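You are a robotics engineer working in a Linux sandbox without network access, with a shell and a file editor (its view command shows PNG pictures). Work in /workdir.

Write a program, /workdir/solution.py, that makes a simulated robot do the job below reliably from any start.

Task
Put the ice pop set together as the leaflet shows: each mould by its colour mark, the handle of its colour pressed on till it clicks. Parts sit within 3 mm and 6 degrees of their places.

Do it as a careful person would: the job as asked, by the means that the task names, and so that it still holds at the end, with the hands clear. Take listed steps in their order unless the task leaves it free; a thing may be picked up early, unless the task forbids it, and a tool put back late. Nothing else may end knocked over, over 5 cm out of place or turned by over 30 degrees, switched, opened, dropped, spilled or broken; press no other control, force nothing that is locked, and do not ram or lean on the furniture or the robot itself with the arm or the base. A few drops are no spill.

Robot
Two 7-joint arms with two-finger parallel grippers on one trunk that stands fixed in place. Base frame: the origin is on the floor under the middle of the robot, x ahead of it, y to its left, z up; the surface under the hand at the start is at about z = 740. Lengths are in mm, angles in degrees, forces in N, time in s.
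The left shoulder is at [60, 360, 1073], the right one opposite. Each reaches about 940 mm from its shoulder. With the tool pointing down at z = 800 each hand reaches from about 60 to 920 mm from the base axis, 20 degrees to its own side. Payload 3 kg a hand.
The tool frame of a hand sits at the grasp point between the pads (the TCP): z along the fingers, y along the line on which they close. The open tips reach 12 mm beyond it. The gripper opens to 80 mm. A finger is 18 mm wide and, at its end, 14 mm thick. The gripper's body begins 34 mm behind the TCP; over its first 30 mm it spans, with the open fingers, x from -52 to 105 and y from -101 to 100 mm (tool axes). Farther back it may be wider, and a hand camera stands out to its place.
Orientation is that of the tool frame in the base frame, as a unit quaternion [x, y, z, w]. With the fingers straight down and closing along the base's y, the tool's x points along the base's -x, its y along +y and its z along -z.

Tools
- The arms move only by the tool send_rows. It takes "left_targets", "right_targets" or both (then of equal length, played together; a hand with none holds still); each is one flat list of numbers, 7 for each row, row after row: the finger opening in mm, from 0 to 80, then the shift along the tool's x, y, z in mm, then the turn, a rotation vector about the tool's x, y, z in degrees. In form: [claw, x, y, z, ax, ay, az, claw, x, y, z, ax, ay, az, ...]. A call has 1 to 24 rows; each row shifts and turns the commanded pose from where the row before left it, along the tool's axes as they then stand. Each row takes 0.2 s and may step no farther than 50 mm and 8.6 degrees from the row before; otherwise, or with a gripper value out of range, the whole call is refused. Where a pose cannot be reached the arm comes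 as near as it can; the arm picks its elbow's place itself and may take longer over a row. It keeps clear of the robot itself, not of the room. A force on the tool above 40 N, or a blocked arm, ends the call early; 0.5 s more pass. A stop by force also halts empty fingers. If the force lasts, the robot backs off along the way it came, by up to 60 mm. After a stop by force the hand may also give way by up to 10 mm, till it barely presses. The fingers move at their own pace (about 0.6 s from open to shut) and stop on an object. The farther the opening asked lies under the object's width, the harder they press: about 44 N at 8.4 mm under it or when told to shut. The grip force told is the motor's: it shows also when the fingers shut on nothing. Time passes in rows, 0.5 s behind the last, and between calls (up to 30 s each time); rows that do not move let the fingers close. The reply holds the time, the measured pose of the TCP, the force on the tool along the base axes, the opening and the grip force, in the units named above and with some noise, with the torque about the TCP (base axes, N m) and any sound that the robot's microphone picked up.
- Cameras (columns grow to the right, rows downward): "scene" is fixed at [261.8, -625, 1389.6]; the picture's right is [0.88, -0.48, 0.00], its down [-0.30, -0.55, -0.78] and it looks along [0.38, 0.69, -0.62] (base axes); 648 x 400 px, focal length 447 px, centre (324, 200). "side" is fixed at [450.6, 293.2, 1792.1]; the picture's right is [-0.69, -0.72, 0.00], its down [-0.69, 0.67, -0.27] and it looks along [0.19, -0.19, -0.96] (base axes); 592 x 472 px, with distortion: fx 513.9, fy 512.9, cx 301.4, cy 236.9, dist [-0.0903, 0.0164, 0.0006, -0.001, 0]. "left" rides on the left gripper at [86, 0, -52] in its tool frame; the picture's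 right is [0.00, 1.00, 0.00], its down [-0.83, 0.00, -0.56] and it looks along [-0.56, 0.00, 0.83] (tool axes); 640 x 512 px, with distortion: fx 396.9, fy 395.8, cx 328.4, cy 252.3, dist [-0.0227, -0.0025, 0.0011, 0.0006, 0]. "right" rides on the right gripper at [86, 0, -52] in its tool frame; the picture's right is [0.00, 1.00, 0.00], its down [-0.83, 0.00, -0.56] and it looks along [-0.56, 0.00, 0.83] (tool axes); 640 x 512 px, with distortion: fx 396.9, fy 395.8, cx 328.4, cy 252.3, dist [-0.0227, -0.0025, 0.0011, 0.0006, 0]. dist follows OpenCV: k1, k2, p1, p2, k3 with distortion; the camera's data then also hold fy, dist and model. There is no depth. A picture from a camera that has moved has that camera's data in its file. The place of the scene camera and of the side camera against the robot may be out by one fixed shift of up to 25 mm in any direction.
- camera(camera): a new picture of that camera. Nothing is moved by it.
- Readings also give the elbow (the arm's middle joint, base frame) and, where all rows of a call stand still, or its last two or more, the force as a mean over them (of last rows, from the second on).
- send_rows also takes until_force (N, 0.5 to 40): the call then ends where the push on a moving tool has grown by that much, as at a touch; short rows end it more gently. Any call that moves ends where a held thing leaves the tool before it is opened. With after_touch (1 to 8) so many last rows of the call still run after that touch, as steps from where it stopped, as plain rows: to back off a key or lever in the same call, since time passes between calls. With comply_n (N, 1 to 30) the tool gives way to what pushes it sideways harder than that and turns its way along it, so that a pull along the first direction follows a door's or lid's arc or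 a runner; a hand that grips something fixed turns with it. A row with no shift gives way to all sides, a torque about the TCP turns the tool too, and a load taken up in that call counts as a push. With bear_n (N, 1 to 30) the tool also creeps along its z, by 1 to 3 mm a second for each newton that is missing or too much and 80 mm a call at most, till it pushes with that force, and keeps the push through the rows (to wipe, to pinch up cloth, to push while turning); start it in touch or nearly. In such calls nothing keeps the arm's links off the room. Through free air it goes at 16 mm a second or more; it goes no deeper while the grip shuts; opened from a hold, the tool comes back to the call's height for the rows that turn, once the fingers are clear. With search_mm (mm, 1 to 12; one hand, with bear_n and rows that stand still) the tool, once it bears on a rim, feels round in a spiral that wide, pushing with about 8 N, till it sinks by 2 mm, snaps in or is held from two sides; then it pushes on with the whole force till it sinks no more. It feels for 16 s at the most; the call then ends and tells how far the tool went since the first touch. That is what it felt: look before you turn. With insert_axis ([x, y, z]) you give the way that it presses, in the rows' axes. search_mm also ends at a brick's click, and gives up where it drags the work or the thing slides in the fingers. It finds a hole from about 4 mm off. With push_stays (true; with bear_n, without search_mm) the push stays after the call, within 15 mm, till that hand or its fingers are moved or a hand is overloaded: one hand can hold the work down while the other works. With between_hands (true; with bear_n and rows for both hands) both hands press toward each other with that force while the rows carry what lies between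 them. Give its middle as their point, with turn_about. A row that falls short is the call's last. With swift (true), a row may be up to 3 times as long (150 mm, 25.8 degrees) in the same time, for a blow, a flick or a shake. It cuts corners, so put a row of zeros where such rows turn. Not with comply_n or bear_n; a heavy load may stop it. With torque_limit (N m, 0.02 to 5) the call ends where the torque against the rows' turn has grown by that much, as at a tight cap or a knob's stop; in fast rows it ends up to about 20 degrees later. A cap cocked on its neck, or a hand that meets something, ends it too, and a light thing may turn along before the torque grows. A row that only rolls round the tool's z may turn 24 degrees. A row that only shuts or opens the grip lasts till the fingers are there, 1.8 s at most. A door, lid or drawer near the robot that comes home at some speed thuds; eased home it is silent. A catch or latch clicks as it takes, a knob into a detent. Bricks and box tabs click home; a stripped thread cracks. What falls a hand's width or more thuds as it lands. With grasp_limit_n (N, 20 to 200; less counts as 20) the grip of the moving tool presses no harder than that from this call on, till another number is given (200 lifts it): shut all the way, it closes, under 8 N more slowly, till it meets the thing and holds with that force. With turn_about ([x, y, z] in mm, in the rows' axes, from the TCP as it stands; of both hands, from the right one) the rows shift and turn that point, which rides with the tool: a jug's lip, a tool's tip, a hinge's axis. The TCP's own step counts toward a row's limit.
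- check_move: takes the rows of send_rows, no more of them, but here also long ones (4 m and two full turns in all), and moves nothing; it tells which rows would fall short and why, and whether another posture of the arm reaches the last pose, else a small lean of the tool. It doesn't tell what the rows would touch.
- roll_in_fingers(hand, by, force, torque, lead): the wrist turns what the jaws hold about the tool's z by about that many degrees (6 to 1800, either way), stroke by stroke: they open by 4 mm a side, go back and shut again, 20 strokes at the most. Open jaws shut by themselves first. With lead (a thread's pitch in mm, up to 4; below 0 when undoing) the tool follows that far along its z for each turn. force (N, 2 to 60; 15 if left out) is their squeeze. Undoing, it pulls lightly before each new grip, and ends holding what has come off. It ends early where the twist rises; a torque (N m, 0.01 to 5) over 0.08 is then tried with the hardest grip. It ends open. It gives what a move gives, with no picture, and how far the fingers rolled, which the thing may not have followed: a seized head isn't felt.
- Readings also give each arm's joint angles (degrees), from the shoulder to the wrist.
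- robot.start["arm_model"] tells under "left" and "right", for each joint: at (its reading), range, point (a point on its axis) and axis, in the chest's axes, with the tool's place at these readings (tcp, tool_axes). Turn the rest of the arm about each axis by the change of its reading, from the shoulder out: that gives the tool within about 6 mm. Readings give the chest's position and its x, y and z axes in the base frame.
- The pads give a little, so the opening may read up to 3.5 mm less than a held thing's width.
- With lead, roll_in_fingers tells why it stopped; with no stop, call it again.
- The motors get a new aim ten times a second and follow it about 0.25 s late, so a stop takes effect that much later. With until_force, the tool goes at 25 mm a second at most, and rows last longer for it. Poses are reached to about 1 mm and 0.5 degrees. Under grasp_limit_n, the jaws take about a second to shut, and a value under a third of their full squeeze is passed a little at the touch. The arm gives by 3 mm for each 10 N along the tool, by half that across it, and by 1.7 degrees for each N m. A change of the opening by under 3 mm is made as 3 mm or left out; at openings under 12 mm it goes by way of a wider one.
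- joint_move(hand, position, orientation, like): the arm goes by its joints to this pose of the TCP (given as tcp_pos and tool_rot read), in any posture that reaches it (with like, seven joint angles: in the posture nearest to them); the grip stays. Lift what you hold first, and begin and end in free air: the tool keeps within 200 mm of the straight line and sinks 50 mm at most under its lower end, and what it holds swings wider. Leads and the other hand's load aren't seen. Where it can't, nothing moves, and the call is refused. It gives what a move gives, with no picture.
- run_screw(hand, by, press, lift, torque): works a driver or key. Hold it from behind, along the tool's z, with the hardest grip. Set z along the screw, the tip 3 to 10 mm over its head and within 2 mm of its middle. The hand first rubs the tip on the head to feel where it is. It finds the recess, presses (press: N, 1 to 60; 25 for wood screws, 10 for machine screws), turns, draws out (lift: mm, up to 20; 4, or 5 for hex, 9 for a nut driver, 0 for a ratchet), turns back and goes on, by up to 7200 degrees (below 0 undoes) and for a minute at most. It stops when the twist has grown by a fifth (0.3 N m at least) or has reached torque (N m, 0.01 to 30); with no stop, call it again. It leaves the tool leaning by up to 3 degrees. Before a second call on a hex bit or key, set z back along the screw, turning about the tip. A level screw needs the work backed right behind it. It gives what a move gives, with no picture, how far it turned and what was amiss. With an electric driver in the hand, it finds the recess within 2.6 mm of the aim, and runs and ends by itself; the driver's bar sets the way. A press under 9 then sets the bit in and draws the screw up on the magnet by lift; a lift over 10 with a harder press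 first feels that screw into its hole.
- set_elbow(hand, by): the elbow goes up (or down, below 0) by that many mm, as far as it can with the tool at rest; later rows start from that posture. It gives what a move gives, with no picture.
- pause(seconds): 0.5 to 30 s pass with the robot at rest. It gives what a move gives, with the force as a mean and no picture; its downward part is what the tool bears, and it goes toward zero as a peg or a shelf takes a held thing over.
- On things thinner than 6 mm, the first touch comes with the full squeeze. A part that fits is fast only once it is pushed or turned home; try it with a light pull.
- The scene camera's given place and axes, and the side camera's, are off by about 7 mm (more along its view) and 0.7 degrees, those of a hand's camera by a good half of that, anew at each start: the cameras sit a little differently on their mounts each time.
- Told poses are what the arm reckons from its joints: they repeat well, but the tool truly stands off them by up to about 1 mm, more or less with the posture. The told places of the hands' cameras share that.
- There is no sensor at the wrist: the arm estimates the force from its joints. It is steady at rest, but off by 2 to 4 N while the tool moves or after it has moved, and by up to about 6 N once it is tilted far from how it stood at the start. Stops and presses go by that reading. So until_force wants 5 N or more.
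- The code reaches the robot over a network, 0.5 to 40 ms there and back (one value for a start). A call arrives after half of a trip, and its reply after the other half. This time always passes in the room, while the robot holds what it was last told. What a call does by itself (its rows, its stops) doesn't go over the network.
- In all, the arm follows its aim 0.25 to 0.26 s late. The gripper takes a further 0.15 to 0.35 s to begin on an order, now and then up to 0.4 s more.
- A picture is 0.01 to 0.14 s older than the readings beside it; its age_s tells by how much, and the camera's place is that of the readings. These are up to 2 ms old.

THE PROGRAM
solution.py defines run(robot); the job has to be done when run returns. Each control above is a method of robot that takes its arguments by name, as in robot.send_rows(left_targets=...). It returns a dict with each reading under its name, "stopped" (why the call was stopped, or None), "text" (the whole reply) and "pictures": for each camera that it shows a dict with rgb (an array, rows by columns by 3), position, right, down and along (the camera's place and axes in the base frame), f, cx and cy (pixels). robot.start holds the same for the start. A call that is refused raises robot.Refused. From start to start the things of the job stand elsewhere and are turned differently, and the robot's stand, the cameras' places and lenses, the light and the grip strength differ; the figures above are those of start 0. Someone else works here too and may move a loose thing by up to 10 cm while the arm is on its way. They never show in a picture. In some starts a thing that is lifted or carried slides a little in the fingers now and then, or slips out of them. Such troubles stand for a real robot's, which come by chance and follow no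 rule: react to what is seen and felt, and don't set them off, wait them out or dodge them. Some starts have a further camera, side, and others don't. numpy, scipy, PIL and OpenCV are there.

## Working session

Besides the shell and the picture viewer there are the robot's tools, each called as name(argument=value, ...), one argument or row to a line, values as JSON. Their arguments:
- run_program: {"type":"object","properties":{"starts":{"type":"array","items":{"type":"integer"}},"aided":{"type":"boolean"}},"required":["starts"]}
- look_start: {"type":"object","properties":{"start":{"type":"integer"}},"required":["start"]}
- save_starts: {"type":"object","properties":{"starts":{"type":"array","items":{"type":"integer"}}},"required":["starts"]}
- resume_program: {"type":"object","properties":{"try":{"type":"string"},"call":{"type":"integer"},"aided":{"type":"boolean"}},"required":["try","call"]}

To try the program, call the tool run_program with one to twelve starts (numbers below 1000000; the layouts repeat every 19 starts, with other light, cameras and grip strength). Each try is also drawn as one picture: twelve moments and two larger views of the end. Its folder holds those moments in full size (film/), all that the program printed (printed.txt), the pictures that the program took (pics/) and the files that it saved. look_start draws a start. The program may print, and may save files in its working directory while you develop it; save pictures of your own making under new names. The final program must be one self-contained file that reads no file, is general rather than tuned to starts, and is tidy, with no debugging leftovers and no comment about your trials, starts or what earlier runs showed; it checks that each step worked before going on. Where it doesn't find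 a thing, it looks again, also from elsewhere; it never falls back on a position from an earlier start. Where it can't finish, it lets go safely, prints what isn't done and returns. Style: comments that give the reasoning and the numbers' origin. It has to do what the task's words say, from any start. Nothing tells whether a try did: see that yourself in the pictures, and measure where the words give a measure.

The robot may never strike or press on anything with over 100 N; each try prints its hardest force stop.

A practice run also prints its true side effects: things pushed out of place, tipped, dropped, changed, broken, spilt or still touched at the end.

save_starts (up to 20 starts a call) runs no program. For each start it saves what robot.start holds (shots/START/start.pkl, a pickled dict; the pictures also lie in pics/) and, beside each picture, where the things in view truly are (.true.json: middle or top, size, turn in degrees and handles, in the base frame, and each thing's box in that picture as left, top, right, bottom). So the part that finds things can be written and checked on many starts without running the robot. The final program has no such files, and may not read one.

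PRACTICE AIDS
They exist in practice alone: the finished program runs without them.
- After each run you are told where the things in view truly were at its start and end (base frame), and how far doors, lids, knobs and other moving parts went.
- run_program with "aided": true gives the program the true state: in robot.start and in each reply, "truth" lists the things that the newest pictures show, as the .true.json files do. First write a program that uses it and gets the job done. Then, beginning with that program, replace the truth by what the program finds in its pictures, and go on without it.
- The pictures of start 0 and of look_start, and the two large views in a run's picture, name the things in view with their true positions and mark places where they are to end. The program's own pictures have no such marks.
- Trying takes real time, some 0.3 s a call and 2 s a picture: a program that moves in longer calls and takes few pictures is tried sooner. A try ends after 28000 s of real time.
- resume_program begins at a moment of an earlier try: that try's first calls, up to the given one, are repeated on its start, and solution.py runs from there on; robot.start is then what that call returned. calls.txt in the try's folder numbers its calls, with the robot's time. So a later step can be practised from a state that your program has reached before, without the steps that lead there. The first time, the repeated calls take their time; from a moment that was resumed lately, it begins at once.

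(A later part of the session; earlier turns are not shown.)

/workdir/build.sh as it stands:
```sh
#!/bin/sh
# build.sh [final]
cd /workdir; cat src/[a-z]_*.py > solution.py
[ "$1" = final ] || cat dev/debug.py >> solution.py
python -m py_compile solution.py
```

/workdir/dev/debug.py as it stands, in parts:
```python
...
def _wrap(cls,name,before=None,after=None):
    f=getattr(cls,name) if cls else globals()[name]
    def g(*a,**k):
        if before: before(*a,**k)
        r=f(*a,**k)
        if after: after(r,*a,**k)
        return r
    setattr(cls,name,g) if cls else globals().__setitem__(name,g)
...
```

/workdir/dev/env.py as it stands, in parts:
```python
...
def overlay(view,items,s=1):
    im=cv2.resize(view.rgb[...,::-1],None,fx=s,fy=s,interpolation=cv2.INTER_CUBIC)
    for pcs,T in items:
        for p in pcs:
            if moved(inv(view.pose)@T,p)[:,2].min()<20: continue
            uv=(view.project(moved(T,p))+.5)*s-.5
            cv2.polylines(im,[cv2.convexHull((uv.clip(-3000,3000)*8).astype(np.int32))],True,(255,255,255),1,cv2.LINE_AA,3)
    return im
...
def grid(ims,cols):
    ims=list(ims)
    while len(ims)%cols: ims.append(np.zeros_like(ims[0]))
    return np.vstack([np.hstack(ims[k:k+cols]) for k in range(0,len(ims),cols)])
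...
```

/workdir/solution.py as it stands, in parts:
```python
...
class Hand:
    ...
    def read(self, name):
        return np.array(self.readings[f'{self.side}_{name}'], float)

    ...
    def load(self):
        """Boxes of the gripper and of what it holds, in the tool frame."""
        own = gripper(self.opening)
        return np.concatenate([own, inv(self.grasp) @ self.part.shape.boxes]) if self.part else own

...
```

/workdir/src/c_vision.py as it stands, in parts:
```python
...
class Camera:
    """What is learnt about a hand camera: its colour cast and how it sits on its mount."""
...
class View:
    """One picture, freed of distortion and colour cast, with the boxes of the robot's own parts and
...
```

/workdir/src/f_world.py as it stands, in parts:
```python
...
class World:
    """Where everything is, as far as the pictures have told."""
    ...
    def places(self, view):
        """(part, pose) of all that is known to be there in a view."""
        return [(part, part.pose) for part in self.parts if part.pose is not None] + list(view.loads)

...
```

```bash
cd /workdir && grep -v photo runs/007_start7/log.txt | cut -c1-190 | grep -v '      fit' | sed -n 1,400p | awk 'NR>28' | head -190
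```

```text
[  69  115.4  119]       stand share 0.94 [-0.5  0.4 -0.   0.  -0.  -0. ] TRUE-err [ 0.9 -0.8]
[  75  126.5  126]    rest yellow mould [562.6  88.4 793.6] done TRUE-err [ 0.6 -0.6  0.6] tilt 0/0 off seat [ 0.2  0.3  0.3 -0.3 -0.1  0.2]
[  75  126.5  130] PICK orange mould left w46 p[ 0. 14. 34.] lean90 skew 0 cost 0.9 out [ 0.  0. 55.]
[  83  140.5  137]    grip True opening 45.1 of 46 force 32.5 at [ 0.2 -0.2  0.3 -0.  -0.1  0.1] F [ 0.4  2.1 -0.9]
[  86  144.3  141]    grasp left change [-0.2  0.4  0.3 -0.1 -0.4  0.4] TRUE-err [0.2 0.8 0.4] tilt 84/84
[  86  144.3  141] PLACE orange mould left w45 p[ 1. 14. 34.] lean90 gap 14
[  91  149.4  146]    grasp left change [ 1.1  0.7  0.3 -0.2  0.6  0. ] TRUE-err [ 1.3 -0.9 -0. ] tilt 1/1
[  91  149.4  146]       stand share 0.00 [ 0.  0. -0.  0.  0. -0.] TRUE-err [ 0.9 -0.8]
[  91  149.4  146] PRINT Trying anew: things are not where they were at the stand.
[  91  149.4  146] PLACE orange mould left w45 p[ 1. 14. 33.] lean90 gap 14
[  94  151.0  148]    grasp left change [ 0.2  0.1 -0.4  0.1 -0.   0.1] TRUE-err [ 1.1 -1.1  0.4] tilt 0/1
[  94  151.0  148]       stand share 0.00 [ 0.  0. -0.  0.  0. -0.] TRUE-err [ 0.9 -0.8]
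[  94  151.0  148] PRINT Trying anew: things are not where they were at the stand.
[  94  151.0  148] PLACE orange mould left w45 p[ 1. 14. 33.] lean90 gap 14
[  97  152.6  149]    grasp left change [-0.1  0.   0.   0.  -0.  -0. ] TRUE-err [ 1.1 -1.1  0.4] tilt 0/1
[  97  152.6  149]       stand share 0.00 [ 0.  0. -0.  0.  0. -0.] TRUE-err [ 0.9 -0.8]
[  97  152.6  149] PRINT Trying anew: things are not where they were at the stand.
[  97  152.6  149] PLACE orange mould left w45 p[ 1. 14. 33.] lean90 gap 14
[ 100  154.2  151]    grasp left change [-0. -0.  0. -0. -0. -0.] TRUE-err [ 1.2 -1.1  0.4] tilt 0/1
[ 100  154.2  151]       stand share 0.00 [ 0.  0. -0.  0.  0. -0.] TRUE-err [ 0.9 -0.8]
[ 100  154.2  151] PRINT Trying anew: things are not where they were at the stand.
[ 100  154.2  151] PLACE orange mould left w45 p[ 1. 14. 33.] lean90 gap 14
[ 103  155.8  153]    grasp left change [ 0.  0. -0.  0.  0.  0.] TRUE-err [ 1.1 -1.1  0.4] tilt 0/1
[ 103  155.8  153]       stand share 0.00 [ 0.  0. -0.  0.  0. -0.] TRUE-err [ 0.9 -0.8]
[ 103  155.8  153] PRINT Trying anew: things are not where they were at the stand.
[ 103  155.8  153] PLACE orange mould left w45 p[ 1. 14. 33.] lean90 gap 14
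[ 106  157.4  155]    grasp left change [-0.  -0.1  0.1 -0.  -0.  -0. ] TRUE-err [ 1.2 -1.1  0.4] tilt 0/1
[ 106  157.4  155]       stand share 0.00 [ 0.  0. -0.  0.  0. -0.] TRUE-err [ 0.9 -0.8]
[ 106  157.4  155] PRINT Trying anew: things are not where they were at the stand.
[ 106  157.4  155] PLACE orange mould left w45 p[ 1. 14. 33.] lean90 gap 14
[ 109  159.0  157]    grasp left change [ 0.   0.  -0.1 -0.   0.1  0. ] TRUE-err [ 1.1 -1.1  0.4] tilt 0/1
[ 109  159.0  157]       stand share 0.00 [ 0.  0. -0.  0.  0. -0.] TRUE-err [ 0.9 -0.8]
[ 109  159.0  157] PRINT Trying anew: things are not where they were at the stand.
[ 109  159.0  157] PLACE orange mould left w45 p[ 1. 14. 33.] lean90 gap 14
[ 112  160.6  158]    grasp left change [ 0.  -0.   0.1  0.  -0.   0. ] TRUE-err [ 1.1 -1.1  0.4] tilt 0/1
[ 112  160.6  158]       stand share 0.00 [ 0.  0. -0.  0.  0. -0.] TRUE-err [ 0.9 -0.8]
[ 112  160.6  158] PRINT Trying anew: things are not where they were at the stand.
[ 112  160.6  158] PLACE orange mould left w45 p[ 1. 14. 33.] lean90 gap 14
[ 115  162.2  160]    grasp left change [-0.   0.  -0.1 -0.  -0.  -0. ] TRUE-err [ 1.1 -1.1  0.4] tilt 0/1
[ 115  162.2  160]       stand share 0.00 [ 0.  0. -0.  0.  0. -0.] TRUE-err [ 0.9 -0.8]
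[ 115  162.2  160] PRINT Trying anew: things are not where they were at the stand.
[ 115  162.2  160] PLACE orange mould left w45 p[ 1. 14. 33.] lean90 gap 14
[ 118  163.8  162]    grasp left change [ 0.  0. -0.  0.  0.  0.] TRUE-err [ 1.1 -1.1  0.4] tilt 0/1
[ 118  163.8  162]       stand share 0.00 [ 0.  0. -0.  0.  0. -0.] TRUE-err [ 0.9 -0.8]
[ 118  163.8  162] PRINT Trying anew: things are not where they were at the stand.
[ 118  163.8  162] PLACE orange mould left w45 p[ 1. 14. 33.] lean90 gap 14
[ 121  165.4  164]    grasp left change [-0. -0.  0. -0. -0. -0.] TRUE-err [ 1.2 -1.1  0.4] tilt 0/1
[ 121  165.4  164]       stand share 0.00 [ 0.  0. -0.  0.  0. -0.] TRUE-err [ 0.9 -0.8]
[ 121  165.4  164] PRINT Trying anew: things are not where they were at the stand.
[ 121  165.4  164] PLACE orange mould left w45 p[ 1. 14. 33.] lean90 gap 14
[ 124  167.0  166]    grasp left change [ 0.  0. -0.  0.  0.  0.] TRUE-err [ 1.1 -1.1  0.4] tilt 0/1
[ 124  167.0  166]       stand share 0.00 [ 0.  0. -0.  0.  0. -0.] TRUE-err [ 0.9 -0.8]
[ 124  167.0  166] PRINT Trying anew: things are not where they were at the stand.
[ 124  167.0  166] PLACE orange mould left w45 p[ 1. 14. 33.] lean90 gap 14
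[ 127  168.5  167]    grasp left change [ 0.  0. -0.  0.  0.  0.] TRUE-err [ 1.1 -1.1  0.4] tilt 0/1
[ 127  168.5  167]       stand share 0.00 [ 0.  0. -0.  0.  0. -0.] TRUE-err [ 0.9 -0.8]
[ 127  168.5  167] PRINT Trying anew: things are not where they were at the stand.
[ 127  168.5  167] PUTDOWN orange mould
[ 134  181.2  181] PICK red mould left w46 p[ 0. 12. 41.] lean60 skew 0 cost 1.2 out [ 0.  0. 55.]
[ 141  194.5  189]    grip True opening 45.2 of 46 force 32.5 at [-0.8  0.3  0.   0.  -0.2 -0.2] F [0.3 0.9 1.6]
[ 144  198.4  193]    grasp left change [-0.3  0.7 -0.9 -0.5  1.   0.1] TRUE-err [-0.5  0.3 -0.2] tilt 83/84
[ 144  198.4  193] PLACE red mould left w45 p[ 0. 12. 40.] lean59 gap 14
[ 149  204.5  200]    grasp left change [ 0.  -0.2 -0.9  0.3 -0.1  0.2] TRUE-err [0.2 1.  0.2] tilt 1/1
[ 149  204.5  200]       stand share 1.00 [ 1.2 -1.3 -0.1 -0.   0.   0.1] TRUE-err [0.8 0.9]
[ 155  214.9  209]    rest red mould [673.9  -1.6 793.7] done TRUE-err [0.9 0.4 0.7] tilt 0/0 off seat [-0.2  0.5  0.5  0.5  0.1 -0.2]
[ 155  214.9  213] PICK purple mould left w46 p[ 0. 14. 38.] lean75 skew 0 cost 0.7 out [ 0.  0. 55.]
[ 162  229.4  221]    grip True opening 45.2 of 46 force 31.3 at [ 0.5 -0.1  0.4  0.1 -0.2 -0. ] F [0.7 2.3 3. ]
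[ 165  233.3  224]    grasp left change [-1.2  0.4 -0.3 -0.7 -0.5  0.1] TRUE-err [0.5 0.6 0.6] tilt 85/84
[ 165  233.3  225] PLACE purple mould left w45 p[ 0. 12. 39.] lean75 gap 14
[ 170  238.4  230]    grasp left change [ 0.3  0.  -1.1  2.6  5.   2.5] TRUE-err [ 0.9 -2.4  0.4] tilt 6/1
[ 170  238.4  230]       stand share 0.98 [-0.7 -0.3 -0.  -0.  -0.  -0.6] TRUE-err [1.5 0.7]
[ 172  242.9  234]    .. send_rows ['left_targets'] stopped: stopped in row 12 (left hand): the force on the tool changed by as much as was asked; the commanded pose now lies on the row's li
[ 174  245.9  237] PRINT Trying anew: the purple mould did not go home.
[ 174  245.9  237] PLACE purple mould left w45 p[ 0. 11. 38.] lean70 gap 14
[ 177  247.4  239]    grasp left change [ 0.3 -0.2  0.2 -0.3 -0.9 -0.5] TRUE-err [ 0.7 -1.2 -0.1] tilt 1/5
[ 177  247.4  239]       stand share 0.93 [ 0.5  0.7  0.  -0.  -0.   0.9] TRUE-err [0.8 0.5]
[ 183  258.5  250]    rest purple mould [599.3 134.2 793.8] done TRUE-err [0.3 0.2 0.8] tilt 3/0 off seat [-0.3 -0.   0.6  2.9 -0.2 -1.1]
[ 183  258.5  254] PICK blue mould left w46 p[ 0. 14. 38.] lean75 skew 0 cost 1.3 out [ 0.  0. 55.]
[ 191  273.7  265]    grip True opening 45.4 of 46 force 31.9 at [-0.   0.4  0.1  0.1 -0.1 -0. ] F [1.5 0.9 0.3]
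[ 194  277.5  269]    grasp left change [-0.7  0.6 -0.5 -1.5 -0.3  0.7] TRUE-err [ 0.3  1.  -0.2] tilt 84/84
[ 194  277.5  269] PLACE blue mould left w45 p[ 0. 13. 38.] lean75 gap 20
[ 200  285.2  280]    grasp left change [ 0.  -0.  -1.4  3.   5.2  2.5] TRUE-err [ 0.5 -2.2  0.8] tilt 6/0
[ 200  285.2  280]       stand share 0.98 [ 0.6 -0.4  0.1  0.  -0.  -0.4] TRUE-err [0.6 1.2]
[ 202  289.9  284]    .. send_rows ['left_targets'] stopped: stopped in row 13 (left hand): the force on the tool changed by as much as was asked; the commanded pose now lies on the row's li
[ 204  292.9  288] PRINT Trying anew: the blue mould did not go home.
[ 204  292.9  288] PLACE blue mould left w45 p[ 0. 11. 38.] lean70 gap 14
[ 207  294.4  290]    grasp left change [-0.4  0.2  0.  -0.2 -0.3 -0.3] TRUE-err [ 1.  -2.1 -0.4] tilt 1/6
[ 207  294.4  290]       stand share 0.94 [ 0.1 -0.2  0.   0.  -0.   0.2] TRUE-err [0.6 1.4]
[ 209  299.1  295]    .. send_rows ['left_targets'] stopped: stopped in row 13 (left hand): the force on the tool changed by as much as was asked; the commanded pose now lies on the row's li
[ 211  302.2  298] PRINT Trying anew: the blue mould did not go home.
[ 211  302.2  301] PLACE blue mould left w45 p[ 0. 11. 38.] lean70 gap 14
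[ 214  306.4  306]    grasp left change [0.5 0.  0.2 0.  0.1 0.1] TRUE-err [ 0.2 -2.6 -0.2] tilt 0/6
[ 214  306.4  306]       stand share 0.80 [-0.2  0.2  0.  -0.  -0.  -0.1] TRUE-err [-0.3  1.2]
[ 216  310.9  311]    .. send_rows ['left_targets'] stopped: stopped in row 12 (left hand): the force on the tool changed by as much as was asked; the commanded pose now lies on the row's li
[ 218  314.0  314] PRINT Trying anew: the blue mould did not go home.
[ 218  314.0  318] HANDOVER blue mould to right w23 p[  0.   0. -32.] lean120 at [ 530. -130.  920.]
[ 229  334.0  339]    grasp left change [ 1.1  0.4  0.7 -2.8 -4.8 -2.4] TRUE-err [0.8 0.7 1.2] tilt 82/81
[ 232  338.5  343]    grip True opening 21.8 of 23 force 32.0 at [-0.2 -0.1 -0.2  0.1 -0.1 -0.3] F [-0.3 -1.6 -3.1]
[ 235  341.4  347]    grasp right change [-0.9 -0.6  2.1  0.7  2.   0.6] TRUE-err [-0.3  1.9  0.1] tilt 81/82
[ 235  341.4  352] HANDOVER blue mould to left w46 p[ 0.  0. 34.] lean0 at [ 460. -130.  860.]
[ 247  360.7  370]    grasp right change [ 0.5  0.7 -2.7 -0.5 -2.2  0.1] TRUE-err [ 0.3 -0.5  0.1] tilt 41/41
[ 250  366.1  375]    grip True opening 45.6 of 46 force 31.7 at [-0.1 -0.3  0.1  0.1  0.1  0.2] F [0.  2.1 0.6]
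[ 253  369.0  379]    grasp left change [ 0.5  0.3 -0.6  0.6 -0.8  0.3] TRUE-err [ 0.1 -0.2  0.5] tilt 40/40
[ 253  369.0  379] PLACE blue mould left w46 p[ 1.  1. 33.] lean1 gap 14
[ 261  378.7  390]    grasp left change [-0.5  0.4 -0.  -0.2  0.4  0.2] TRUE-err [ 1.5 -0.1  0.3] tilt 0/1
[ 261  378.7  390]       stand share 0.95 [-1.3  0.1  0.1  0.   0.  -0.3] TRUE-err [0.6 0.3]
[ 267  389.2  399]    rest blue mould [656.1  88.2 792.6] done TRUE-err [ 1.1 -0.8 -0.4] tilt 1/0 off seat [-0.3  0.4 -0.7  1.3 -0.2 -0.2]
[ 267  389.2  402] PICK green mould left w46 p[ 0. 12. 41.] lean60 skew 0 cost 2.0 out [ 0.  0. 55.]
[ 276  404.5  410]    grip True opening 45.2 of 46 force 31.5 at [-0.2  0.1 -0.6 -0.   0.3 -0.3] F [-1.1  1.   1.6]
[ 279  408.4  415]    grasp left change [-0.5  0.5 -0.4 -0.4  0.6  0.2] TRUE-err [ 0.1  0.2 -0.1] tilt 84/84
[ 279  408.4  415] PLACE green mould left w45 p[ 0. 12. 41.] lean60 gap 20
[ 284  413.8  421]    grasp left change [0.9 0.9 0.4 0.2 0.2 0.1] TRUE-err [ 0.8 -0.1  0.7] tilt 0/0
[ 284  413.8  421]       stand share 0.92 [ 0.2  0.6  0.  -0.  -0.   0.1] TRUE-err [ 0.1 -0. ]
[ 290  424.3  430]    DOUBT blue mould TRUE-err [ 0.6 -0.6  0.3] tilt 0/0
[ 290  424.3  430]    rest green mould [711.6  42.9 792.4] done TRUE-err [ 0.6 -0.1 -0.6] tilt 0/0 off seat [-0.1 -0.5 -0.9 -0.3  0.1 -0.5]
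[ 290  424.3  430] FIND blue mould [656.1  88.2 792.6]
[ 312  455.9  461]    rest blue mould [655.8  89.2 791.5] done TRUE-err [ 0.8  0.2 -1.5] tilt 0/0 off seat [ 0.3 -0.8 -1.9 -0.3 -0.2 -0.1]
[ 312  455.9  474] PICK yellow handle right w8 p[ 0.  0. 37.] lean0 skew 0 cost 0.4 out [ 0. 25.  5.]
[ 319  479.7  487]    grip True opening 8.7 of 8 force 32.1 at [ 0.4  0.7 -0.3  0.1 -0.1 -0. ] F [ 0.3 -1.7 -0.4]
[ 322  484.0  492]    grasp right change [ 0.6 -0.   0.4 -0.1 -1.9  0.3] TRUE-err [ 1.  -0.   1.8] tilt 5/5
[ 322  484.0  492] PLACE yellow handle right w9 p[-0. -1. 38.] lean2 gap 0
[ 325  486.8  496]    grasp right change [ 0.5  0.   0.  -0.2  0.1  0. ] TRUE-err [0.7 0.2 1.4] tilt 0/0
[ 325  486.8  496]       stand share 0.99 [ 0.3  0.2 -0.   0.  -0.   0. ] TRUE-err [-0.3  0. ]
[ 328  497.7  508]    .. send_rows ['right_targets'] stopped: stopped in row 19 (right hand): the force on the tool changed by as much as was asked; the commanded pose now lies on the row's 
[ 329  499.0  510]    press True [ 0.9 -0.1 -1.   0.1 -0.   0. ]
[ 333  504.2  515]    DOUBT yellow handle TRUE-err [-0.2  0.3  0.4] tilt 0/0
[ 333  504.2  515] PRINT Trying anew: the yellow handle is not seen in its place.
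[ 333  504.2  515] FIND yellow handle [562.8  89.3 829.4]
[ 345  521.1  529]    rest yellow handle [563.5  88.9 830.2] done TRUE-err [ 0.5 -0.1  1.2] tilt 0/0 off seat [-0.8 -0.1  0.8  0.1 -0.4  0.3]
[ 345  521.1  531] PICK red handle right w12 p[  0.   5. -43.] lean120 skew 8 cost 2.5 out [15.1 -7.3 52.4]
[ 353  533.6  540]    grip True opening 11.1 of 12 force 32.2 at [ 0.1 -0.8 -0.6 -0.1  0.3  0.1] F [-0.6 -1.4  0.1]
[ 356  537.7  544]    grasp right change [ 0.2 -0.9  1.  -3.   1.1  3.3] TRUE-err [ 0.1 -0.   1.2] tilt 107/108
[ 356  537.7  547] HANDOVER red handle to left w8 p[ 0.  0. 37.] lean0 at [ 460. -130.  860.]
[ 368  555.5  565]    grasp right change [ 0.9 -0.   1.  -0.5 -0.2 -0.7] TRUE-err [0.5 0.1 0.5] tilt 30/30
[ 371  560.1  569]    grip True opening 8.5 of 8 force 32.2 at [-0.  -0.2  0.1  0.  -0.  -0.1] F [2.2 2.9 0.6]
[ 374  562.9  573]    grasp left change [ 3.1  0.3 -2.1 -0.1 -7.1  0.2] TRUE-err [-1.4  0.7  2.6] tilt 30/30
[ 374  562.9  573] PLACE red handle left w9 p[ 3. -1. 34.] lean7 gap 0
[ 382  574.2  586]    grasp left change [ 2.1  0.5 -2.   0.3 -9.5 -0.2] TRUE-err [ 4.5 -2.4  5.3] tilt 9/7
[ 382  574.2  586]       stand share 0.96 [ 0.1 -1.7  0.  -0.   0.  -0.2] TRUE-err [0.7 1.4]
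[ 384  579.3  592]    .. send_rows ['left_targets'] stopped: stopped in row 15 (left hand): the force on the tool changed by as much as was asked; the commanded pose now lies on the row's li
[ 386  582.5  596] PRINT Trying anew: the red handle did not go home.
[ 386  582.5  596] PLACE red handle left w9 p[ 4. -1. 32.] lean17 gap 0
[ 389  584.0  599]    grasp left change [ 0.2  0.2 -0.2 -0.2  0.5 -0. ] TRUE-err [ 5.9 -3.   3.9] tilt 1/18
[ 389  584.0  599]       stand share 0.95 [-0.3  0.  -0.  -0.  -0.   0.1] TRUE-err [0.9 1.2]
[ 391  588.9  604]    .. send_rows ['left_targets'] stopped: stopped in row 15 (left hand): the force on the tool changed by as much as was asked; the commanded pose now lies on the row's li
[ 393  592.2  608] PRINT Trying anew: the red handle did not go home.
[ 393  592.2  609] PLACE red handle left w9 p[ 4. -1. 32.] lean16 gap 0
[ 396  594.6  612]    grasp left change [-0.1 -0.1 -0.2  0.   0.2  0.1] TRUE-err [ 5.3 -2.9  4.8] tilt 0/17
[ 396  594.6  612]       stand share 0.94 [-0.1  0.1 -0.  -0.  -0.  -0. ] TRUE-err [0.9 1.1]
[ 398  599.4  616]    .. send_rows ['left_targets'] stopped: stopped in row 15 (left hand): the force on the tool changed by as much as was asked; the commanded pose now lies on the row's li
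[ 400  602.7  620] PRINT Trying anew: the red handle did not go home.
[ 400  602.7  623] HANDOVER red handle to right w3 p[  0.   0. -27.] lean120 at [460. 130. 920.]
[ 410  616.7  638]    grasp left change [-2.8 -1.3  3.2  0.  13.1 -0.7] TRUE-err [ 0.2  3.  -0. ] tilt 90/94
[ 413  621.2  642]    grip True opening 3.1 of 3 force 31.8 at [ 0.3  0.2 -0.2  0.  -0.   0.1] F [-1.2 -1.7 -1.6]
[ 416  623.8  645]    grasp right change [-0.7  0.   1.  -0.7 -0.6  0.4] TRUE-err [ 0.2  3.3 -1.2] tilt 90/94
[ 416  623.8  648] HANDOVER red handle to left w8 p[ 0.  0. 37.] lean0 at [ 460. -130.  860.]
[ 427  640.0  664]    DOUBT purple mould TRUE-err [2.  1.3 0.4] tilt 0/0
[ 428  640.0  666]    grasp right change [ 0.7 -1.3 -4.4  0.1  4.1 -1.3] TRUE-err [0.9 1.  0.2] tilt 67/68
[ 431  644.9  670]    grip True opening 8.7 of 8 force 31.9 at [-0.2 -0.2  0.1  0.1  0.  -0. ] F [-0.9  4.   1.1]
[ 434  647.6  674]    grasp left change [ 1.4  0.8 -0.2  0.1 -0.3 -0.3] TRUE-err [ 0.8  1.5 -0.4] tilt 67/67
[ 434  647.6  674] FIND purple mould [599.3 134.2 793.8]
[ 448  667.9  701]    rest purple mould [598.5 134.8 792.1] done TRUE-err [-0.5  0.8 -0.9] tilt 2/0 off seat [ 1.6  2.  -1.3  0.1 -1.7  0.5]
[ 448  667.9  701] PLACE red handle left w9 p[-2.  1. 37.] lean0 gap -0
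[ 455  680.0  714]    grasp left change [-0.3  0.  -0.4 -0.3 -0.1  0.2] TRUE-err [0.4 0.6 1.4] tilt 0/0
[ 455  680.0  714]       stand share 0.99 [ 0.4  0.   0.1 -0.  -0.  -0.1] TRUE-err [0.7 1.4]
[ 458  690.9  724]    .. send_rows ['left_targets'] stopped: stopped in row 18 (left hand): the force on the tool changed by as much as was asked; the commanded pose now lies on the row's li
[ 459  692.2  726]    press True [ 0.6 -0.5 -0.8 -0.3 -0.3  0.1]
[ 463  697.6  730]    DOUBT red handle TRUE-err [1.6 1.  0.3] tilt 0/0
[ 463  697.6  730] PRINT Trying anew: the red handle is not seen in its place.
[ 463  697.6  730] FIND red handle [674.6  -1.  829.3]
[ 466  701.0  733]    DOUBT blue mould TRUE-err [1.2 0.6 0.3] tilt 0/0
[ 473  712.8  743]    rest red handle [673.9  -1.  830. ] done TRUE-err [0.9 1.  1. ] tilt 0/0 off seat [ 0.6  0.4  0.7  0.  -0.2 -0.7]
[ 473  712.8  743] FIND blue mould [655.8  89.2 791.5]
[ 497  750.4  784] PICK purple handle right w8 p[ 0.  0. 37.] lean0 skew 0 cost 0.9 out [ 0.  0. 55.]
[ 504  767.9  795]    grip True opening 8.7 of 8 force 31.9 at [-0.  -0.3  0.8  0.2 -0.2 -0. ] F [-1.  -1.8 -0.4]
[ 507  771.7  800]    grasp right change [ 0.4 -0.9  1.1 -0.4 -2.1  0.4] TRUE-err [0.2 0.4 0.9] tilt 1/0
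[ 507  771.7  800] PLACE purple handle right w8 p[ 0.  1. 37.] lean2 gap 0
[ 511  775.2  805]    grasp right change [ 0.3  0.1  0.4  0.1 -0.3 -0.4] TRUE-err [ 0.4 -0.1  1.4] tilt 0/0
[ 511  775.2  805]       stand share 0.97 [-0.3  1.4  0.1 -0.1 -0.   0.4] TRUE-err [0.  0.1]
[ 514  785.9  816]    .. send_rows ['right_targets'] stopped: stopped in row 18 (right hand): the force on the tool changed by as much as was asked; the commanded pose now lies on the row's 
[ 515  787.2  818]    press True [-0.2 -1.3 -0.5 -0.  -0.1  0.2]
[ 519  792.7  822]    DOUBT purple handle TRUE-err [-0.2 -1.   0.6] tilt 0/0
[ 519  792.7  822] PRINT Trying anew: the purple handle is not seen in its place.
[ 519  792.7  822] FIND purple handle [599.8 134.  829.6]
[ 531  811.0  834]    rest purple handle [600.5 135.4 829.8] done TRUE-err [0.5 0.4 0.8] tilt 0/0 off seat [ 0.3 -1.5  0.2  0.1  0.1 -0.6]
[ 531  811.0  836] PICK green handle left w12 p[ -0.  -6. -27.] lean90 skew 24 cost 3.5 out [ 0.  0. 55.]
[ 542  829.2  849]    grip True opening 10.9 of 12 force 32.7 at [-0.3 -0.2 -0.6 -0.  -0.1 -0.1] F [-0.8  0.   0.8]
[ 545  833.1  853]    grasp left change [-0.8 -0.1  0.8 -0.7  0.8 -0.5] TRUE-err [ 0.7  0.6 -2.6] tilt 110/109
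[ 545  833.1  855] HANDOVER green handle to right w8 p[ 0.  0. 37.] lean0 at [ 530. -130.  860.]
[ 554  846.0  868]    grasp left change [-0.2  0.8 -1.3  0.5 -1.1  0.5] TRUE-err [ 1.  -0.6  0.2] tilt 45/46
```

```bash
cd /workdir && cp solution.py dev/old7.py && cat >> dev/debug.py <<'EOF'
SNAP=[]
def _snap(view,h):
    import inspect
    w=h.world
    SNAP.append(dict(n=STATE['n'],side=h.side,error=h.camera.error.copy(),gains=h.camera.gains,robot=view.robot,tool=h.pose,opening=h.opening,
        why=[f.function for f in inspect.stack() if f.function in('pick','place','hand_over','find','survey','put_down','check')],
        loads=[(str(p),T) for p,T in view.loads],parts=[(str(p),p.pose,p.done) for p in w.parts],held=str(h.part),
        stand=w.stand,drainer=w.drainer,leaflet=w.leaflet,holes=w.holes,tray=w.tray,truth=dict(STATE['truth']),
        pic=REC[-1][1]['pictures'][h.side]))
_wrap(Hand,'photo',after=_snap)
_run2=run
def run(robot):
    try: _run2(robot)
    finally: pickle.dump(SNAP,open('snap.pkl','wb'))
EOF
./build.sh && cp solution.py dev/old7.py && cat > dev/replay.py <<'EOF'
import sys,pickle,os,cv2,json
run_dir=os.path.abspath(sys.argv[1]);code=open(sys.argv[2]).read()
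start,rec=pickle.load(open(run_dir+'/rec.pkl','rb'))
os.makedirs('/tmp/replay'+os.path.basename(run_dir),exist_ok=True);os.chdir('/tmp/replay'+os.path.basename(run_dir))
class Refused(Exception): pass
class R:
    def __init__(s): s.start=start;s.Refused=Refused;s.k=0
    def __getattr__(s,n):
        def f(**a):
            name,o=rec[s.k];s.k+=1
            assert name==n,(s.k,name,n)
            if isinstance(o,str): raise Refused(o)
            o=dict(o)
            if n=='camera':
                c=a['camera'];o['pictures']={c:dict(o['pictures'][c],rgb=cv2.imread(f'{run_dir}/pics/{s.k:03d}_{c}.png')[...,::-1].copy())}
            return o
        return f
g={};exec(compile(code,'sol','exec'),g);g['run'](R())
os.system(f'cp snap.pkl {run_dir}/')
EOF
ls runs/007_start7/pics | head -8; (OMP_NUM_THREADS=1 python dev/replay.py runs/007_start7 dev/old7.py > /tmp/r7.txt 2>&1; OMP_NUM_THREADS=1 python dev/replay.py runs/007_start1 dev/old7.py > /tmp/r1.txt 2>&1) & OMP_NUM_THREADS=1 timeout 560 python dev/replay.py runs/007_start0 dev/old7.py; wait; cat /tmp/r7.txt /tmp/r1.txt; ls -la runs/007*/snap.pkl
```

```text
000_left.json
000_left.png
000_right.json
000_right.png
000_scene.json
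000_scene.png
000_side.json
000_side.png
l", line 1424, in survey
  File "sol", line 1391, in learn_stand
  File "sol", line 1384, in look_at
  File "sol", line 1711, in g
  File "sol", line 1711, in g
  File "sol", line 847, in photo
  File "sol", line 839, in call
  File "sol", line 1699, in f
  File "/workdir/dev/replay.py", line 15, in f
    c=a['camera'];o['pictures']={c:dict(o['pictures'][c],rgb=cv2.imread(f'{run_dir}/pics/{s.k:03d}_{c}.png')[...,::-1].copy())}
                                                             ~~~~~~~~~~~~~~~~~~~~~~~~~~~~~~~~~~~~~~~~~~~~~~~^^^^^^^^^^
TypeError: 'NoneType' object is not subscriptable

[ WARN:0@0.818] global loadsave.cpp:275 findDecoder imread_('/workdir/runs/007_start7/pics/006_left.png'): can't open/read file: check file path/integrity
l", line 1424, in survey
  File "sol", line 1391, in learn_stand
  File "sol", line 1384, in look_at
  File "sol", line 1711, in g
  File "sol", line 1711, in g
  File "sol", line 847, in photo
  File "sol", line 839, in call
  File "sol", line 1699, in f
  File "/workdir/dev/replay.py", line 15, in f
    c=a['camera'];o['pictures']={c:dict(o['pictures'][c],rgb=cv2.imread(f'{run_dir}/pics/{s.k:03d}_{c}.png')[...,::-1].copy())}
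                                                             ~~~~~~~~~~~~~~~~~~~~~~~~~~~~~~~~~~~~~~~~~~~~~~~^^^^^^^^^^
TypeError: 'NoneType' object is not subscriptable

[ WARN:0@0.649] global loadsave.cpp:275 findDecoder imread_('/workdir/runs/007_start1/pics/006_left.png'): can't open/read file: check file path/integrity
l", line 1424, in survey
  File "sol", line 1391, in learn_stand
  File "sol", line 1384, in look_at
  File "sol", line 1711, in g
  File "sol", line 1711, in g
  File "sol", line 847, in photo
  File "sol", line 839, in call
  File "sol", line 1699, in f
  File "/workdir/dev/replay.py", line 15, in f
    c=a['camera'];o['pictures']={c:dict(o['pictures'][c],rgb=cv2.imread(f'{run_dir}/pics/{s.k:03d}_{c}.png')[...,::-1].copy())}
                                                             ~~~~~~~~~~~~~~~~~~~~~~~~~~~~~~~~~~~~~~~~~~~~~~~^^^^^^^^^^
TypeError: 'NoneType' object is not subscriptable

-rw-r--r-- 1 agent agent 5 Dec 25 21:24 runs/007_start0/snap.pkl
-rw-r--r-- 1 agent agent 5 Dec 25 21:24 runs/007_start1/snap.pkl
-rw-r--r-- 1 agent agent 5 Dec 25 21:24 runs/007_start7/snap.pkl[ WARN:0@0.855] global loadsave.cpp:275 findDecoder imread_('/workdir/runs/007_start0/pics/006_left.png'): can't open/read file: check file path/integrity
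```

```bash
cd /workdir && grep -v photo runs/007_start0/log.txt | cut -c1-150 | grep -E 'PICK|PLACE|HANDOVER|PRINT|PUTDOWN|DOUBT|FIND|left the|grip F|TRUE-moved' | cut -c1-130 | sed -e 's/Trying anew: //' | awk '{ $3=""; print }' | head -150
```

```text
[ 60  105] PICK yellow mould right w46 p[ 0. 10. 44.] lean45 skew 0 cost 1.3 out [ 0. 0. 55.]
[ 72  126] PLACE yellow mould right w45 p[ 1. 10. 45.] lean45 gap 14
[ 84  144] PICK orange mould left w46 p[ 0. 11. 34.] lean90 skew 0 cost 1.8 out [ 0. 0. 55.]
[ 97  157] PLACE orange mould left w45 p[-1. 11. 34.] lean90 gap 14
[ 104  166] PRINT things are not where they were at the stand.
[ 104  166] PLACE orange mould left w45 p[-0. 11. 34.] lean90 gap 14
[ 107  168] PRINT things are not where they were at the stand.
[ 107  168] PLACE orange mould left w45 p[ 0. 11. 34.] lean90 gap 14
[ 110  170] PRINT things are not where they were at the stand.
[ 110  175] HANDOVER orange mould to right w23 p[ 0. 0. -32.] lean120 at [530. 130. 860.]
[ 127  208] HANDOVER orange mould to left w46 p[ 0. 0. 34.] lean0 at [ 460. -130. 860.]
[ 144  230] PLACE orange mould left w45 p[-1. 3. 33.] lean1 gap 14
[ 158  255] PICK red mould left w46 p[ 0. 14. 34.] lean90 skew 0 cost 1.5 out [ 0. 0. 55.]
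[ 167  268] PLACE red mould left w45 p[-1. 14. 34.] lean90 gap 14
[ 179  287] DOUBT red mould TRUE-err [-0.8 0.2 -0.2] tilt 0/0
[ 179  287] PRINT the red mould is not seen in its place.
[ 179  287] FIND red mould [646.2 12.2 792.8]
[ 195  309] PICK purple mould left w46 p[ 0. 10. 44.] lean45 skew 0 cost 1.7 out [ 0. 0. 55.]
[ 206  322] PLACE purple mould left w45 p[ 0. 8. 44.] lean45 gap 14
[ 207  322] PRINT the left arm refused joint_move: it found no way there; nothing moved.
[ 207  323] PLACE purple mould left w45 p[ 0. 8. 44.] lean45 gap 14
[ 208  323] PRINT the left arm refused joint_move: it found no way there; nothing moved.
[ 208  326] PLACE purple mould left w45 p[ 0. 8. 44.] lean45 gap 14
[ 209  328] PRINT the left arm refused joint_move: it found no way there; nothing moved.
[ 209  333] HANDOVER purple mould to right w23 p[ 0. 0. -32.] lean120 at [530. 130. 860.]
[ 225  359] HANDOVER purple mould to left w46 p[ 0. 0. 34.] lean0 at [ 460. -130. 860.]
[ 243  385] PLACE purple mould left w45 p[-1. 2. 33.] lean1 gap 14
[ 257  407] PICK blue mould left w46 p[ 0. 15. 2.] lean90 skew 0 cost 2.3 out [ 0. 0. 55.]
[ 266  424] HANDOVER blue mould to right w46 p[ 0. 0. 34.] lean0 at [530. 130. 860.]
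[ 274  438] PRINT the blue mould is not seen clearly in the left hand.
[ 274  443] HANDOVER blue mould to right w46 p[ 0. 0. 34.] lean0 at [530. 130. 860.]
[ 284  460] PRINT the blue mould is not seen clearly in the left hand.
[ 284  465] HANDOVER blue mould to right w42 p[ 0. 0. -32.] lean120 at [ 460. -130. 860.]
[ 303  503] HANDOVER blue mould to left w26 p[ 0. 0. 35.] lean0 at [530. 130. 860.]
[ 322  535] PLACE blue mould left w25 p[-1. -1. 35.] lean1 gap 14
[ 337  563] PICK green mould left w46 p[ 0. 12. 41.] lean60 skew 0 cost 1.7 out [ 0. 0. 55.]
[ 348  579] PLACE green mould left w45 p[-1. 13. 41.] lean60 gap 20
[ 359  610] PICK yellow handle right w8 p[ 0. 0. 37.] lean15 skew 0 cost 0.9 out [-0.3 0.6 55. ]
[ 372  630] PLACE yellow handle right w8 p[-1. -1. 40.] lean15 gap 0
[ 383  654] DOUBT yellow handle TRUE-err [-1.4 0.3 0.3] tilt 0/0
[ 383  654] PRINT the yellow handle is not seen in its place.
[ 383  654] FIND yellow handle [687.6 150.3 829.3]
[ 390  663] PICK orange handle right w23 p[ 0. 10. 35.] lean90 skew 0 cost 3.5 out [ 0. 0. 55.]
[ 403  682] HANDOVER orange handle to left w3 p[ 0. 0. -27.] lean120 at [530. 130. 860.]
[ 420  711] HANDOVER orange handle to right w8 p[ 0. 0. 37.] lean0 at [460. 130. 860.]
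[ 431  730] PRINT the orange handle is not seen clearly in the left hand.
[ 431  734] HANDOVER orange handle to right w8 p[ 0. 0. 37.] lean0 at [530. 130. 860.]
[ 446  758] PLACE orange handle right w8 p[ 1. 1. 38.] lean0 gap 0
[ 457  780] PRINT the orange handle did not go home.
[ 457  780] PLACE orange handle right w8 p[-5. 1. 34.] lean17 gap 0
[ 467  798] PRINT the orange handle did not go home.
[ 467  799] PLACE orange handle right w8 p[-7. 2. 32.] lean25 gap 0
[ 474  812] PRINT the orange handle did not go home.
[ 474  812] PLACE orange handle right w8 p[-7. 2. 31.] lean24 gap 0
[ 481  827] PRINT the orange handle did not go home.
[ 481  830] HANDOVER orange handle to left w3 p[ 0. 0. -27.] lean120 at [ 530. -130. 860.]
[ 493  850] PRINT the orange handle has slid in the right hand.
[ 493  851] PLACE orange handle right w8 p[-1. 2. 38.] lean11 gap -0
[ 509  882] DOUBT orange handle TRUE-err [-2.3 0.3 -0.6] tilt 0/0
[ 509  882] PRINT the orange handle is not seen in its place.
[ 509  882] FIND orange handle [666.7 81.3 828.4]
[ 517  896] PICK red handle right w8 p[ 0. 0. 37.] lean0 skew 0 cost 0.7 out [ 0.3 0. 55. ]
[ 530  912] PLACE red handle right w8 p[ 0. -1. 38.] lean1 gap 0
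[ 538  927] PRINT the red handle did not go home.
[ 538  927] PLACE red handle right w8 p[ 6. -1. 33.] lean16 gap 0
[ 545  937] PRINT the red handle did not go home.
[ 545  938] PLACE red handle right w8 p[ 6. -2. 33.] lean18 gap -0
[ 552  950] PRINT the red handle did not go home.
[ 552  953] HANDOVER red handle to left w3 p[ 0. 0. -27.] lean120 at [ 460. -130. 860.]
[ 568  982] HANDOVER red handle to right w8 p[ 0. 0. 37.] lean0 at [ 460. -130. 860.]
[ 587  1012] PLACE red handle right w8 p[-1. 2. 37.] lean9 gap 0
[ 592  1020] .. joint_move right stopped: stopped (right hand): the held thing left the tool; the commanded pose is now t
[ 593  1021] PRINT the red handle slipped out of the right hand.
[ 593  1021] FIND red handle [495.5 -70.5 888.1]
[ 603  1034] PICK red handle left w23 p[ 0. 10. 32.] lean105 skew 0 cost 3.8 out [-2.5 -2.2 54.9]
[ 613  1050] HANDOVER red handle to right w12 p[ 0. 0. -14.] lean120 at [ 460. -130. 860.]
[ 628  1076] HANDOVER red handle to left w8 p[ 0. 0. 37.] lean0 at [460. 130. 860.]
[ 647  1118] PLACE red handle left w8 p[ 0. 0. 38.] lean2 gap 0
[ 662  1172] PRINT the red handle did not go home.
[ 662  1172] PLACE red handle left w8 p[ 3. 1. 35.] lean13 gap 0
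[ 669  1193] PRINT the red handle did not go home.
[ 669  1193] PLACE red handle left w8 p[ 4. 1. 32.] lean21 gap 0
[ 675  1210] PRINT the red handle did not go home.
[ 675  1210] PUTDOWN red handle
[ 682  1231] PICK purple handle left w10 p[25. 6. 8.] lean90 skew 0 cost 3.9 out [-52. -30. 5.]
[ 688  1239] DOUBT purple handle TRUE-err [ 1.1 -0.8 -2.3] tilt 100/113
[ 688  1239] PRINT things are not where they were near the purple handle.
[ 688  1239] FIND purple handle [ 609.1 -125.8 762.7]
[ 695  1249] PICK purple handle left w10 p[25. 6. 8.] lean90 skew 0 cost 3.8 out [-21.7 -12.5 5. ]
[ 706  1268] HANDOVER purple handle to right w3 p[ 0. 0. -40.] lean120 at [ 460. -130. 860.]
[ 720  1291] HANDOVER purple handle to left w8 p[ 0. 0. 37.] lean0 at [460. 130. 860.]
[ 736  1317] PLACE purple handle left w8 p[ 1. 1. 36.] lean0 gap 0
[ 752  1347] DOUBT purple handle TRUE-err [ 0.9 -3. 0.4] tilt 0/0
[ 752  1347] PRINT the purple handle is not seen in its place.
[ 752  1347] FIND purple handle [744.9 131. 829.4]
[ 755  1356] PICK blue handle right w8 p[ 0. 0. 37.] lean15 skew 0 cost 0.8 out [-0.1 0.6 55. ]
[ 768  1374] PLACE blue handle right w8 p[-3. -1. 38.] lean16 gap 0
[ 779  1399] DOUBT blue handle TRUE-err [-1.9 -0.2 0. ] tilt 0/0
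[ 779  1399] PRINT the blue handle is not seen in its place.
[ 779  1399] FIND blue handle [723.1 64.8 829. ]
[ 793  1422] PICK green handle right w8 p[ 0. 0. 37.] lean0 skew 0 cost 0.8 out [ 0.3 0.3 55. ]
[ 803  1440] PLACE green handle right w8 p[-0. -1. 38.] lean1 gap 0
[ 810  1455] PRINT the green handle did not go home.
[ 810  1455] PLACE green handle right w8 p[ 5. -1. 34.] lean16 gap -0
[ 817  1467] PRINT the green handle did not go home.
[ 817  1468] PLACE green handle right w8 p[ 6. -2. 33.] lean18 gap -0
[ 824  1481] PRINT the green handle did not go home.
[ 824  1484] HANDOVER green handle to left w3 p[ 0. 0. -27.] lean120 at [ 460. -130. 860.]
[ 840  1510] PRINT the green handle is not seen clearly in the left hand.
[ 840  1514] HANDOVER green handle to right w8 p[ 0. 0. 37.] lean0 at [ 460. -130. 860.]
[ 858  1538] PLACE green handle right w8 p[-2. 1. 36.] lean10 gap 0
[ 870  1561] PRINT the green handle did not go home.
[ 870  1561] PLACE green handle right w8 p[-7. 2. 32.] lean19 gap -0
[ 880  1582] PRINT the green handle did not go home.
[ 880  1583] PLACE green handle right w8 p[-8. 2. 30.] lean26 gap -0
[ 887  1599] PRINT the green handle did not go home.
[ 887  1602] HANDOVER green handle to left w3 p[ 0. 0. -27.] lean120 at [460. 130. 860.]
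[ 897  1616] PRINT the green handle has slid in the right hand.
[ 897  1616] PLACE green handle right w8 p[-2. 1. 37.] lean7 gap 0
[ 909  1646] PRINT the green handle did not go home.
[ 909  1649] HANDOVER green handle to left w3 p[ 0. 0. -27.] lean120 at [ 460. -130. 860.]
[ 918  1670] PRINT the green handle has slid in the right hand.
[ 918  1671] PLACE green handle right w8 p[-3. 0. 35.] lean5 gap 0
[ 933  1711] DOUBT green handle TRUE-err [-1.6 0.9 -1. ] tilt 0/0
[ 933  1711] PRINT the green handle is not seen in its place.
[ 933  1711] FIND green handle [702.4 -4.1 828. ]
[ 947  1729] PRINT Not in place: red handle.
```

```bash
cd /workdir && ls runs/007_start7/pics | grep png | head -12 | tr '\n' ' '; ls runs/007_start7/pics | grep -c png; grep photo runs/007_start7/log.txt | head -8;  grep -c photo runs/007_start7/log.txt; ls runs/007_start7; ls runs/007_start7/pics | tail -3; head -12 runs/007_start7/calls.txt | cut -c1-120
```

```text
000_left.png 000_right.png 000_scene.png 000_side.png 007_left.png 012_left.png 018_left.png 021_left.png 025_left.png 032_right.png 037_right.png 043_right.png 113
[   6    7.0    5]       photo left
[  10   13.3   11]       photo left
[  15   19.5   16]       photo left
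[  18   22.9   19]       photo left
[  21   25.7   22]       photo left
[  27   33.5   28]       photo right
[  31   39.8   34]       photo right
[  36   47.0   40]       photo right
109
calls.txt
film
film.png
log.txt
pics
printed.txt
rec.pkl
snap.pkl
solution.py
644_left.png
651_right.json
651_right.png
1 2.3 s joint_move
2 3.0 s send_rows
3 4.6 s joint_move
4 6.2 s joint_move
5 7.0 s send_rows
6 7.0 s camera
7 11.1 s joint_move
8 12.6 s joint_move
9 13.3 s send_rows
10 13.3 s camera
11 15.3 s joint_move
12 17.0 s joint_move
```

```bash
cd /workdir && python - <<'EOF'
s=open('dev/replay.py').read()
s=s.replace("class Refused","import glob\nPICS=sorted([f for f in glob.glob(run_dir+'/pics/*.png') if not os.path.basename(f).startswith('000')],key=lambda f:int(os.path.basename(f).split('_')[0]))\nclass Refused")
s=s.replace("f'{run_dir}/pics/{s.k:03d}_{c}.png'","PICS.pop(0)")
open('dev/replay.py','w').write(s)
EOF
(OMP_NUM_THREADS=1 python dev/replay.py runs/007_start7 dev/old7.py > /tmp/r7.txt 2>&1; OMP_NUM_THREADS=1 python dev/replay.py runs/007_start1 dev/old7.py > /tmp/r1.txt 2>&1) & OMP_NUM_THREADS=1 timeout 570 python dev/replay.py runs/007_start0 dev/old7.py; wait; cat /tmp/r7.txt /tmp/r1.txt; ls -la runs/007*/snap.pkl
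```

```text
Not in place: red handle.
Not in place: orange mould, blue mould, orange handle, blue handle.
Not in place: blue mould, blue handle.
-rw-r--r-- 1 agent agent 1075451 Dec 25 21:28 runs/007_start0/snap.pkl
-rw-r--r-- 1 agent agent  635722 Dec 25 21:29 runs/007_start1/snap.pkl
-rw-r--r-- 1 agent agent  747585 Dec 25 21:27 runs/007_start7/snap.pkl
```

```bash
cd /workdir && cat >> dev/env.py <<'EOF'
import os
class Snap:
    def __init__(s,run):
        s.d=pickle.load(open(f'runs/{run}/snap.pkl','rb'))
        s.pics=sorted([f for f in glob.glob(f'runs/{run}/pics/*.png') if not os.path.basename(f).startswith('000')],key=lambda f:int(os.path.basename(f).split('_')[0]))
        s.by={e['n']:k for k,e in enumerate(s.d)}
        s.err={e['side']:e['error'] for e in s.d}
    def get(s,n):
        k=s.by[n];e=s.d[k];w=World();w.unseen=[]
        for a in('stand','drainer','leaflet','holes','tray'): setattr(w,a,e[a])
        P={str(p):p for p in w.parts}
        for name,T,done in e['parts']: P[name].pose,P[name].done=T,done
        c=Camera();c.error=s.err[e['side']];c.gains=e['gains']
        v=View(dict(e['pic'],rgb=cv2.imread(s.pics[k])[...,::-1].copy()),c,e['robot'],[(P[a],T) for a,T in e['loads']]);v.number=0
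        v.tool=e['tool'];v.e=e;v.truth={k.replace('ice pop ',''):t for k,t in e['truth'].items()}
        return w,v,P
def show(w,v,extra=(),s=1,crop=None):
    im=overlay(v,[(p.shape.pieces,T) for p,T in w.places(v)]*(not extra)+list(extra),s)
    cv2.putText(im,str(v.e['n']),(5,20),0,.7,(0,255,255),2)
    return im
EOF
cat > dev/s1.py <<'EOF'
exec(open('dev/env.py').read())
S=Snap(sys.argv[1]);ims=[]
for n in map(int,sys.argv[2:]):
    n=min(S.by,key=lambda m:abs(m-n))
    w,v,P=S.get(n);ims.append(show(w,v))
cv2.imwrite('my/s1.png',grid(ims,2 if len(ims)<5 else 3))
EOF
python dev/s1.py 007_start7 91 170 200 290 333 382
```

```text
(no output)
```

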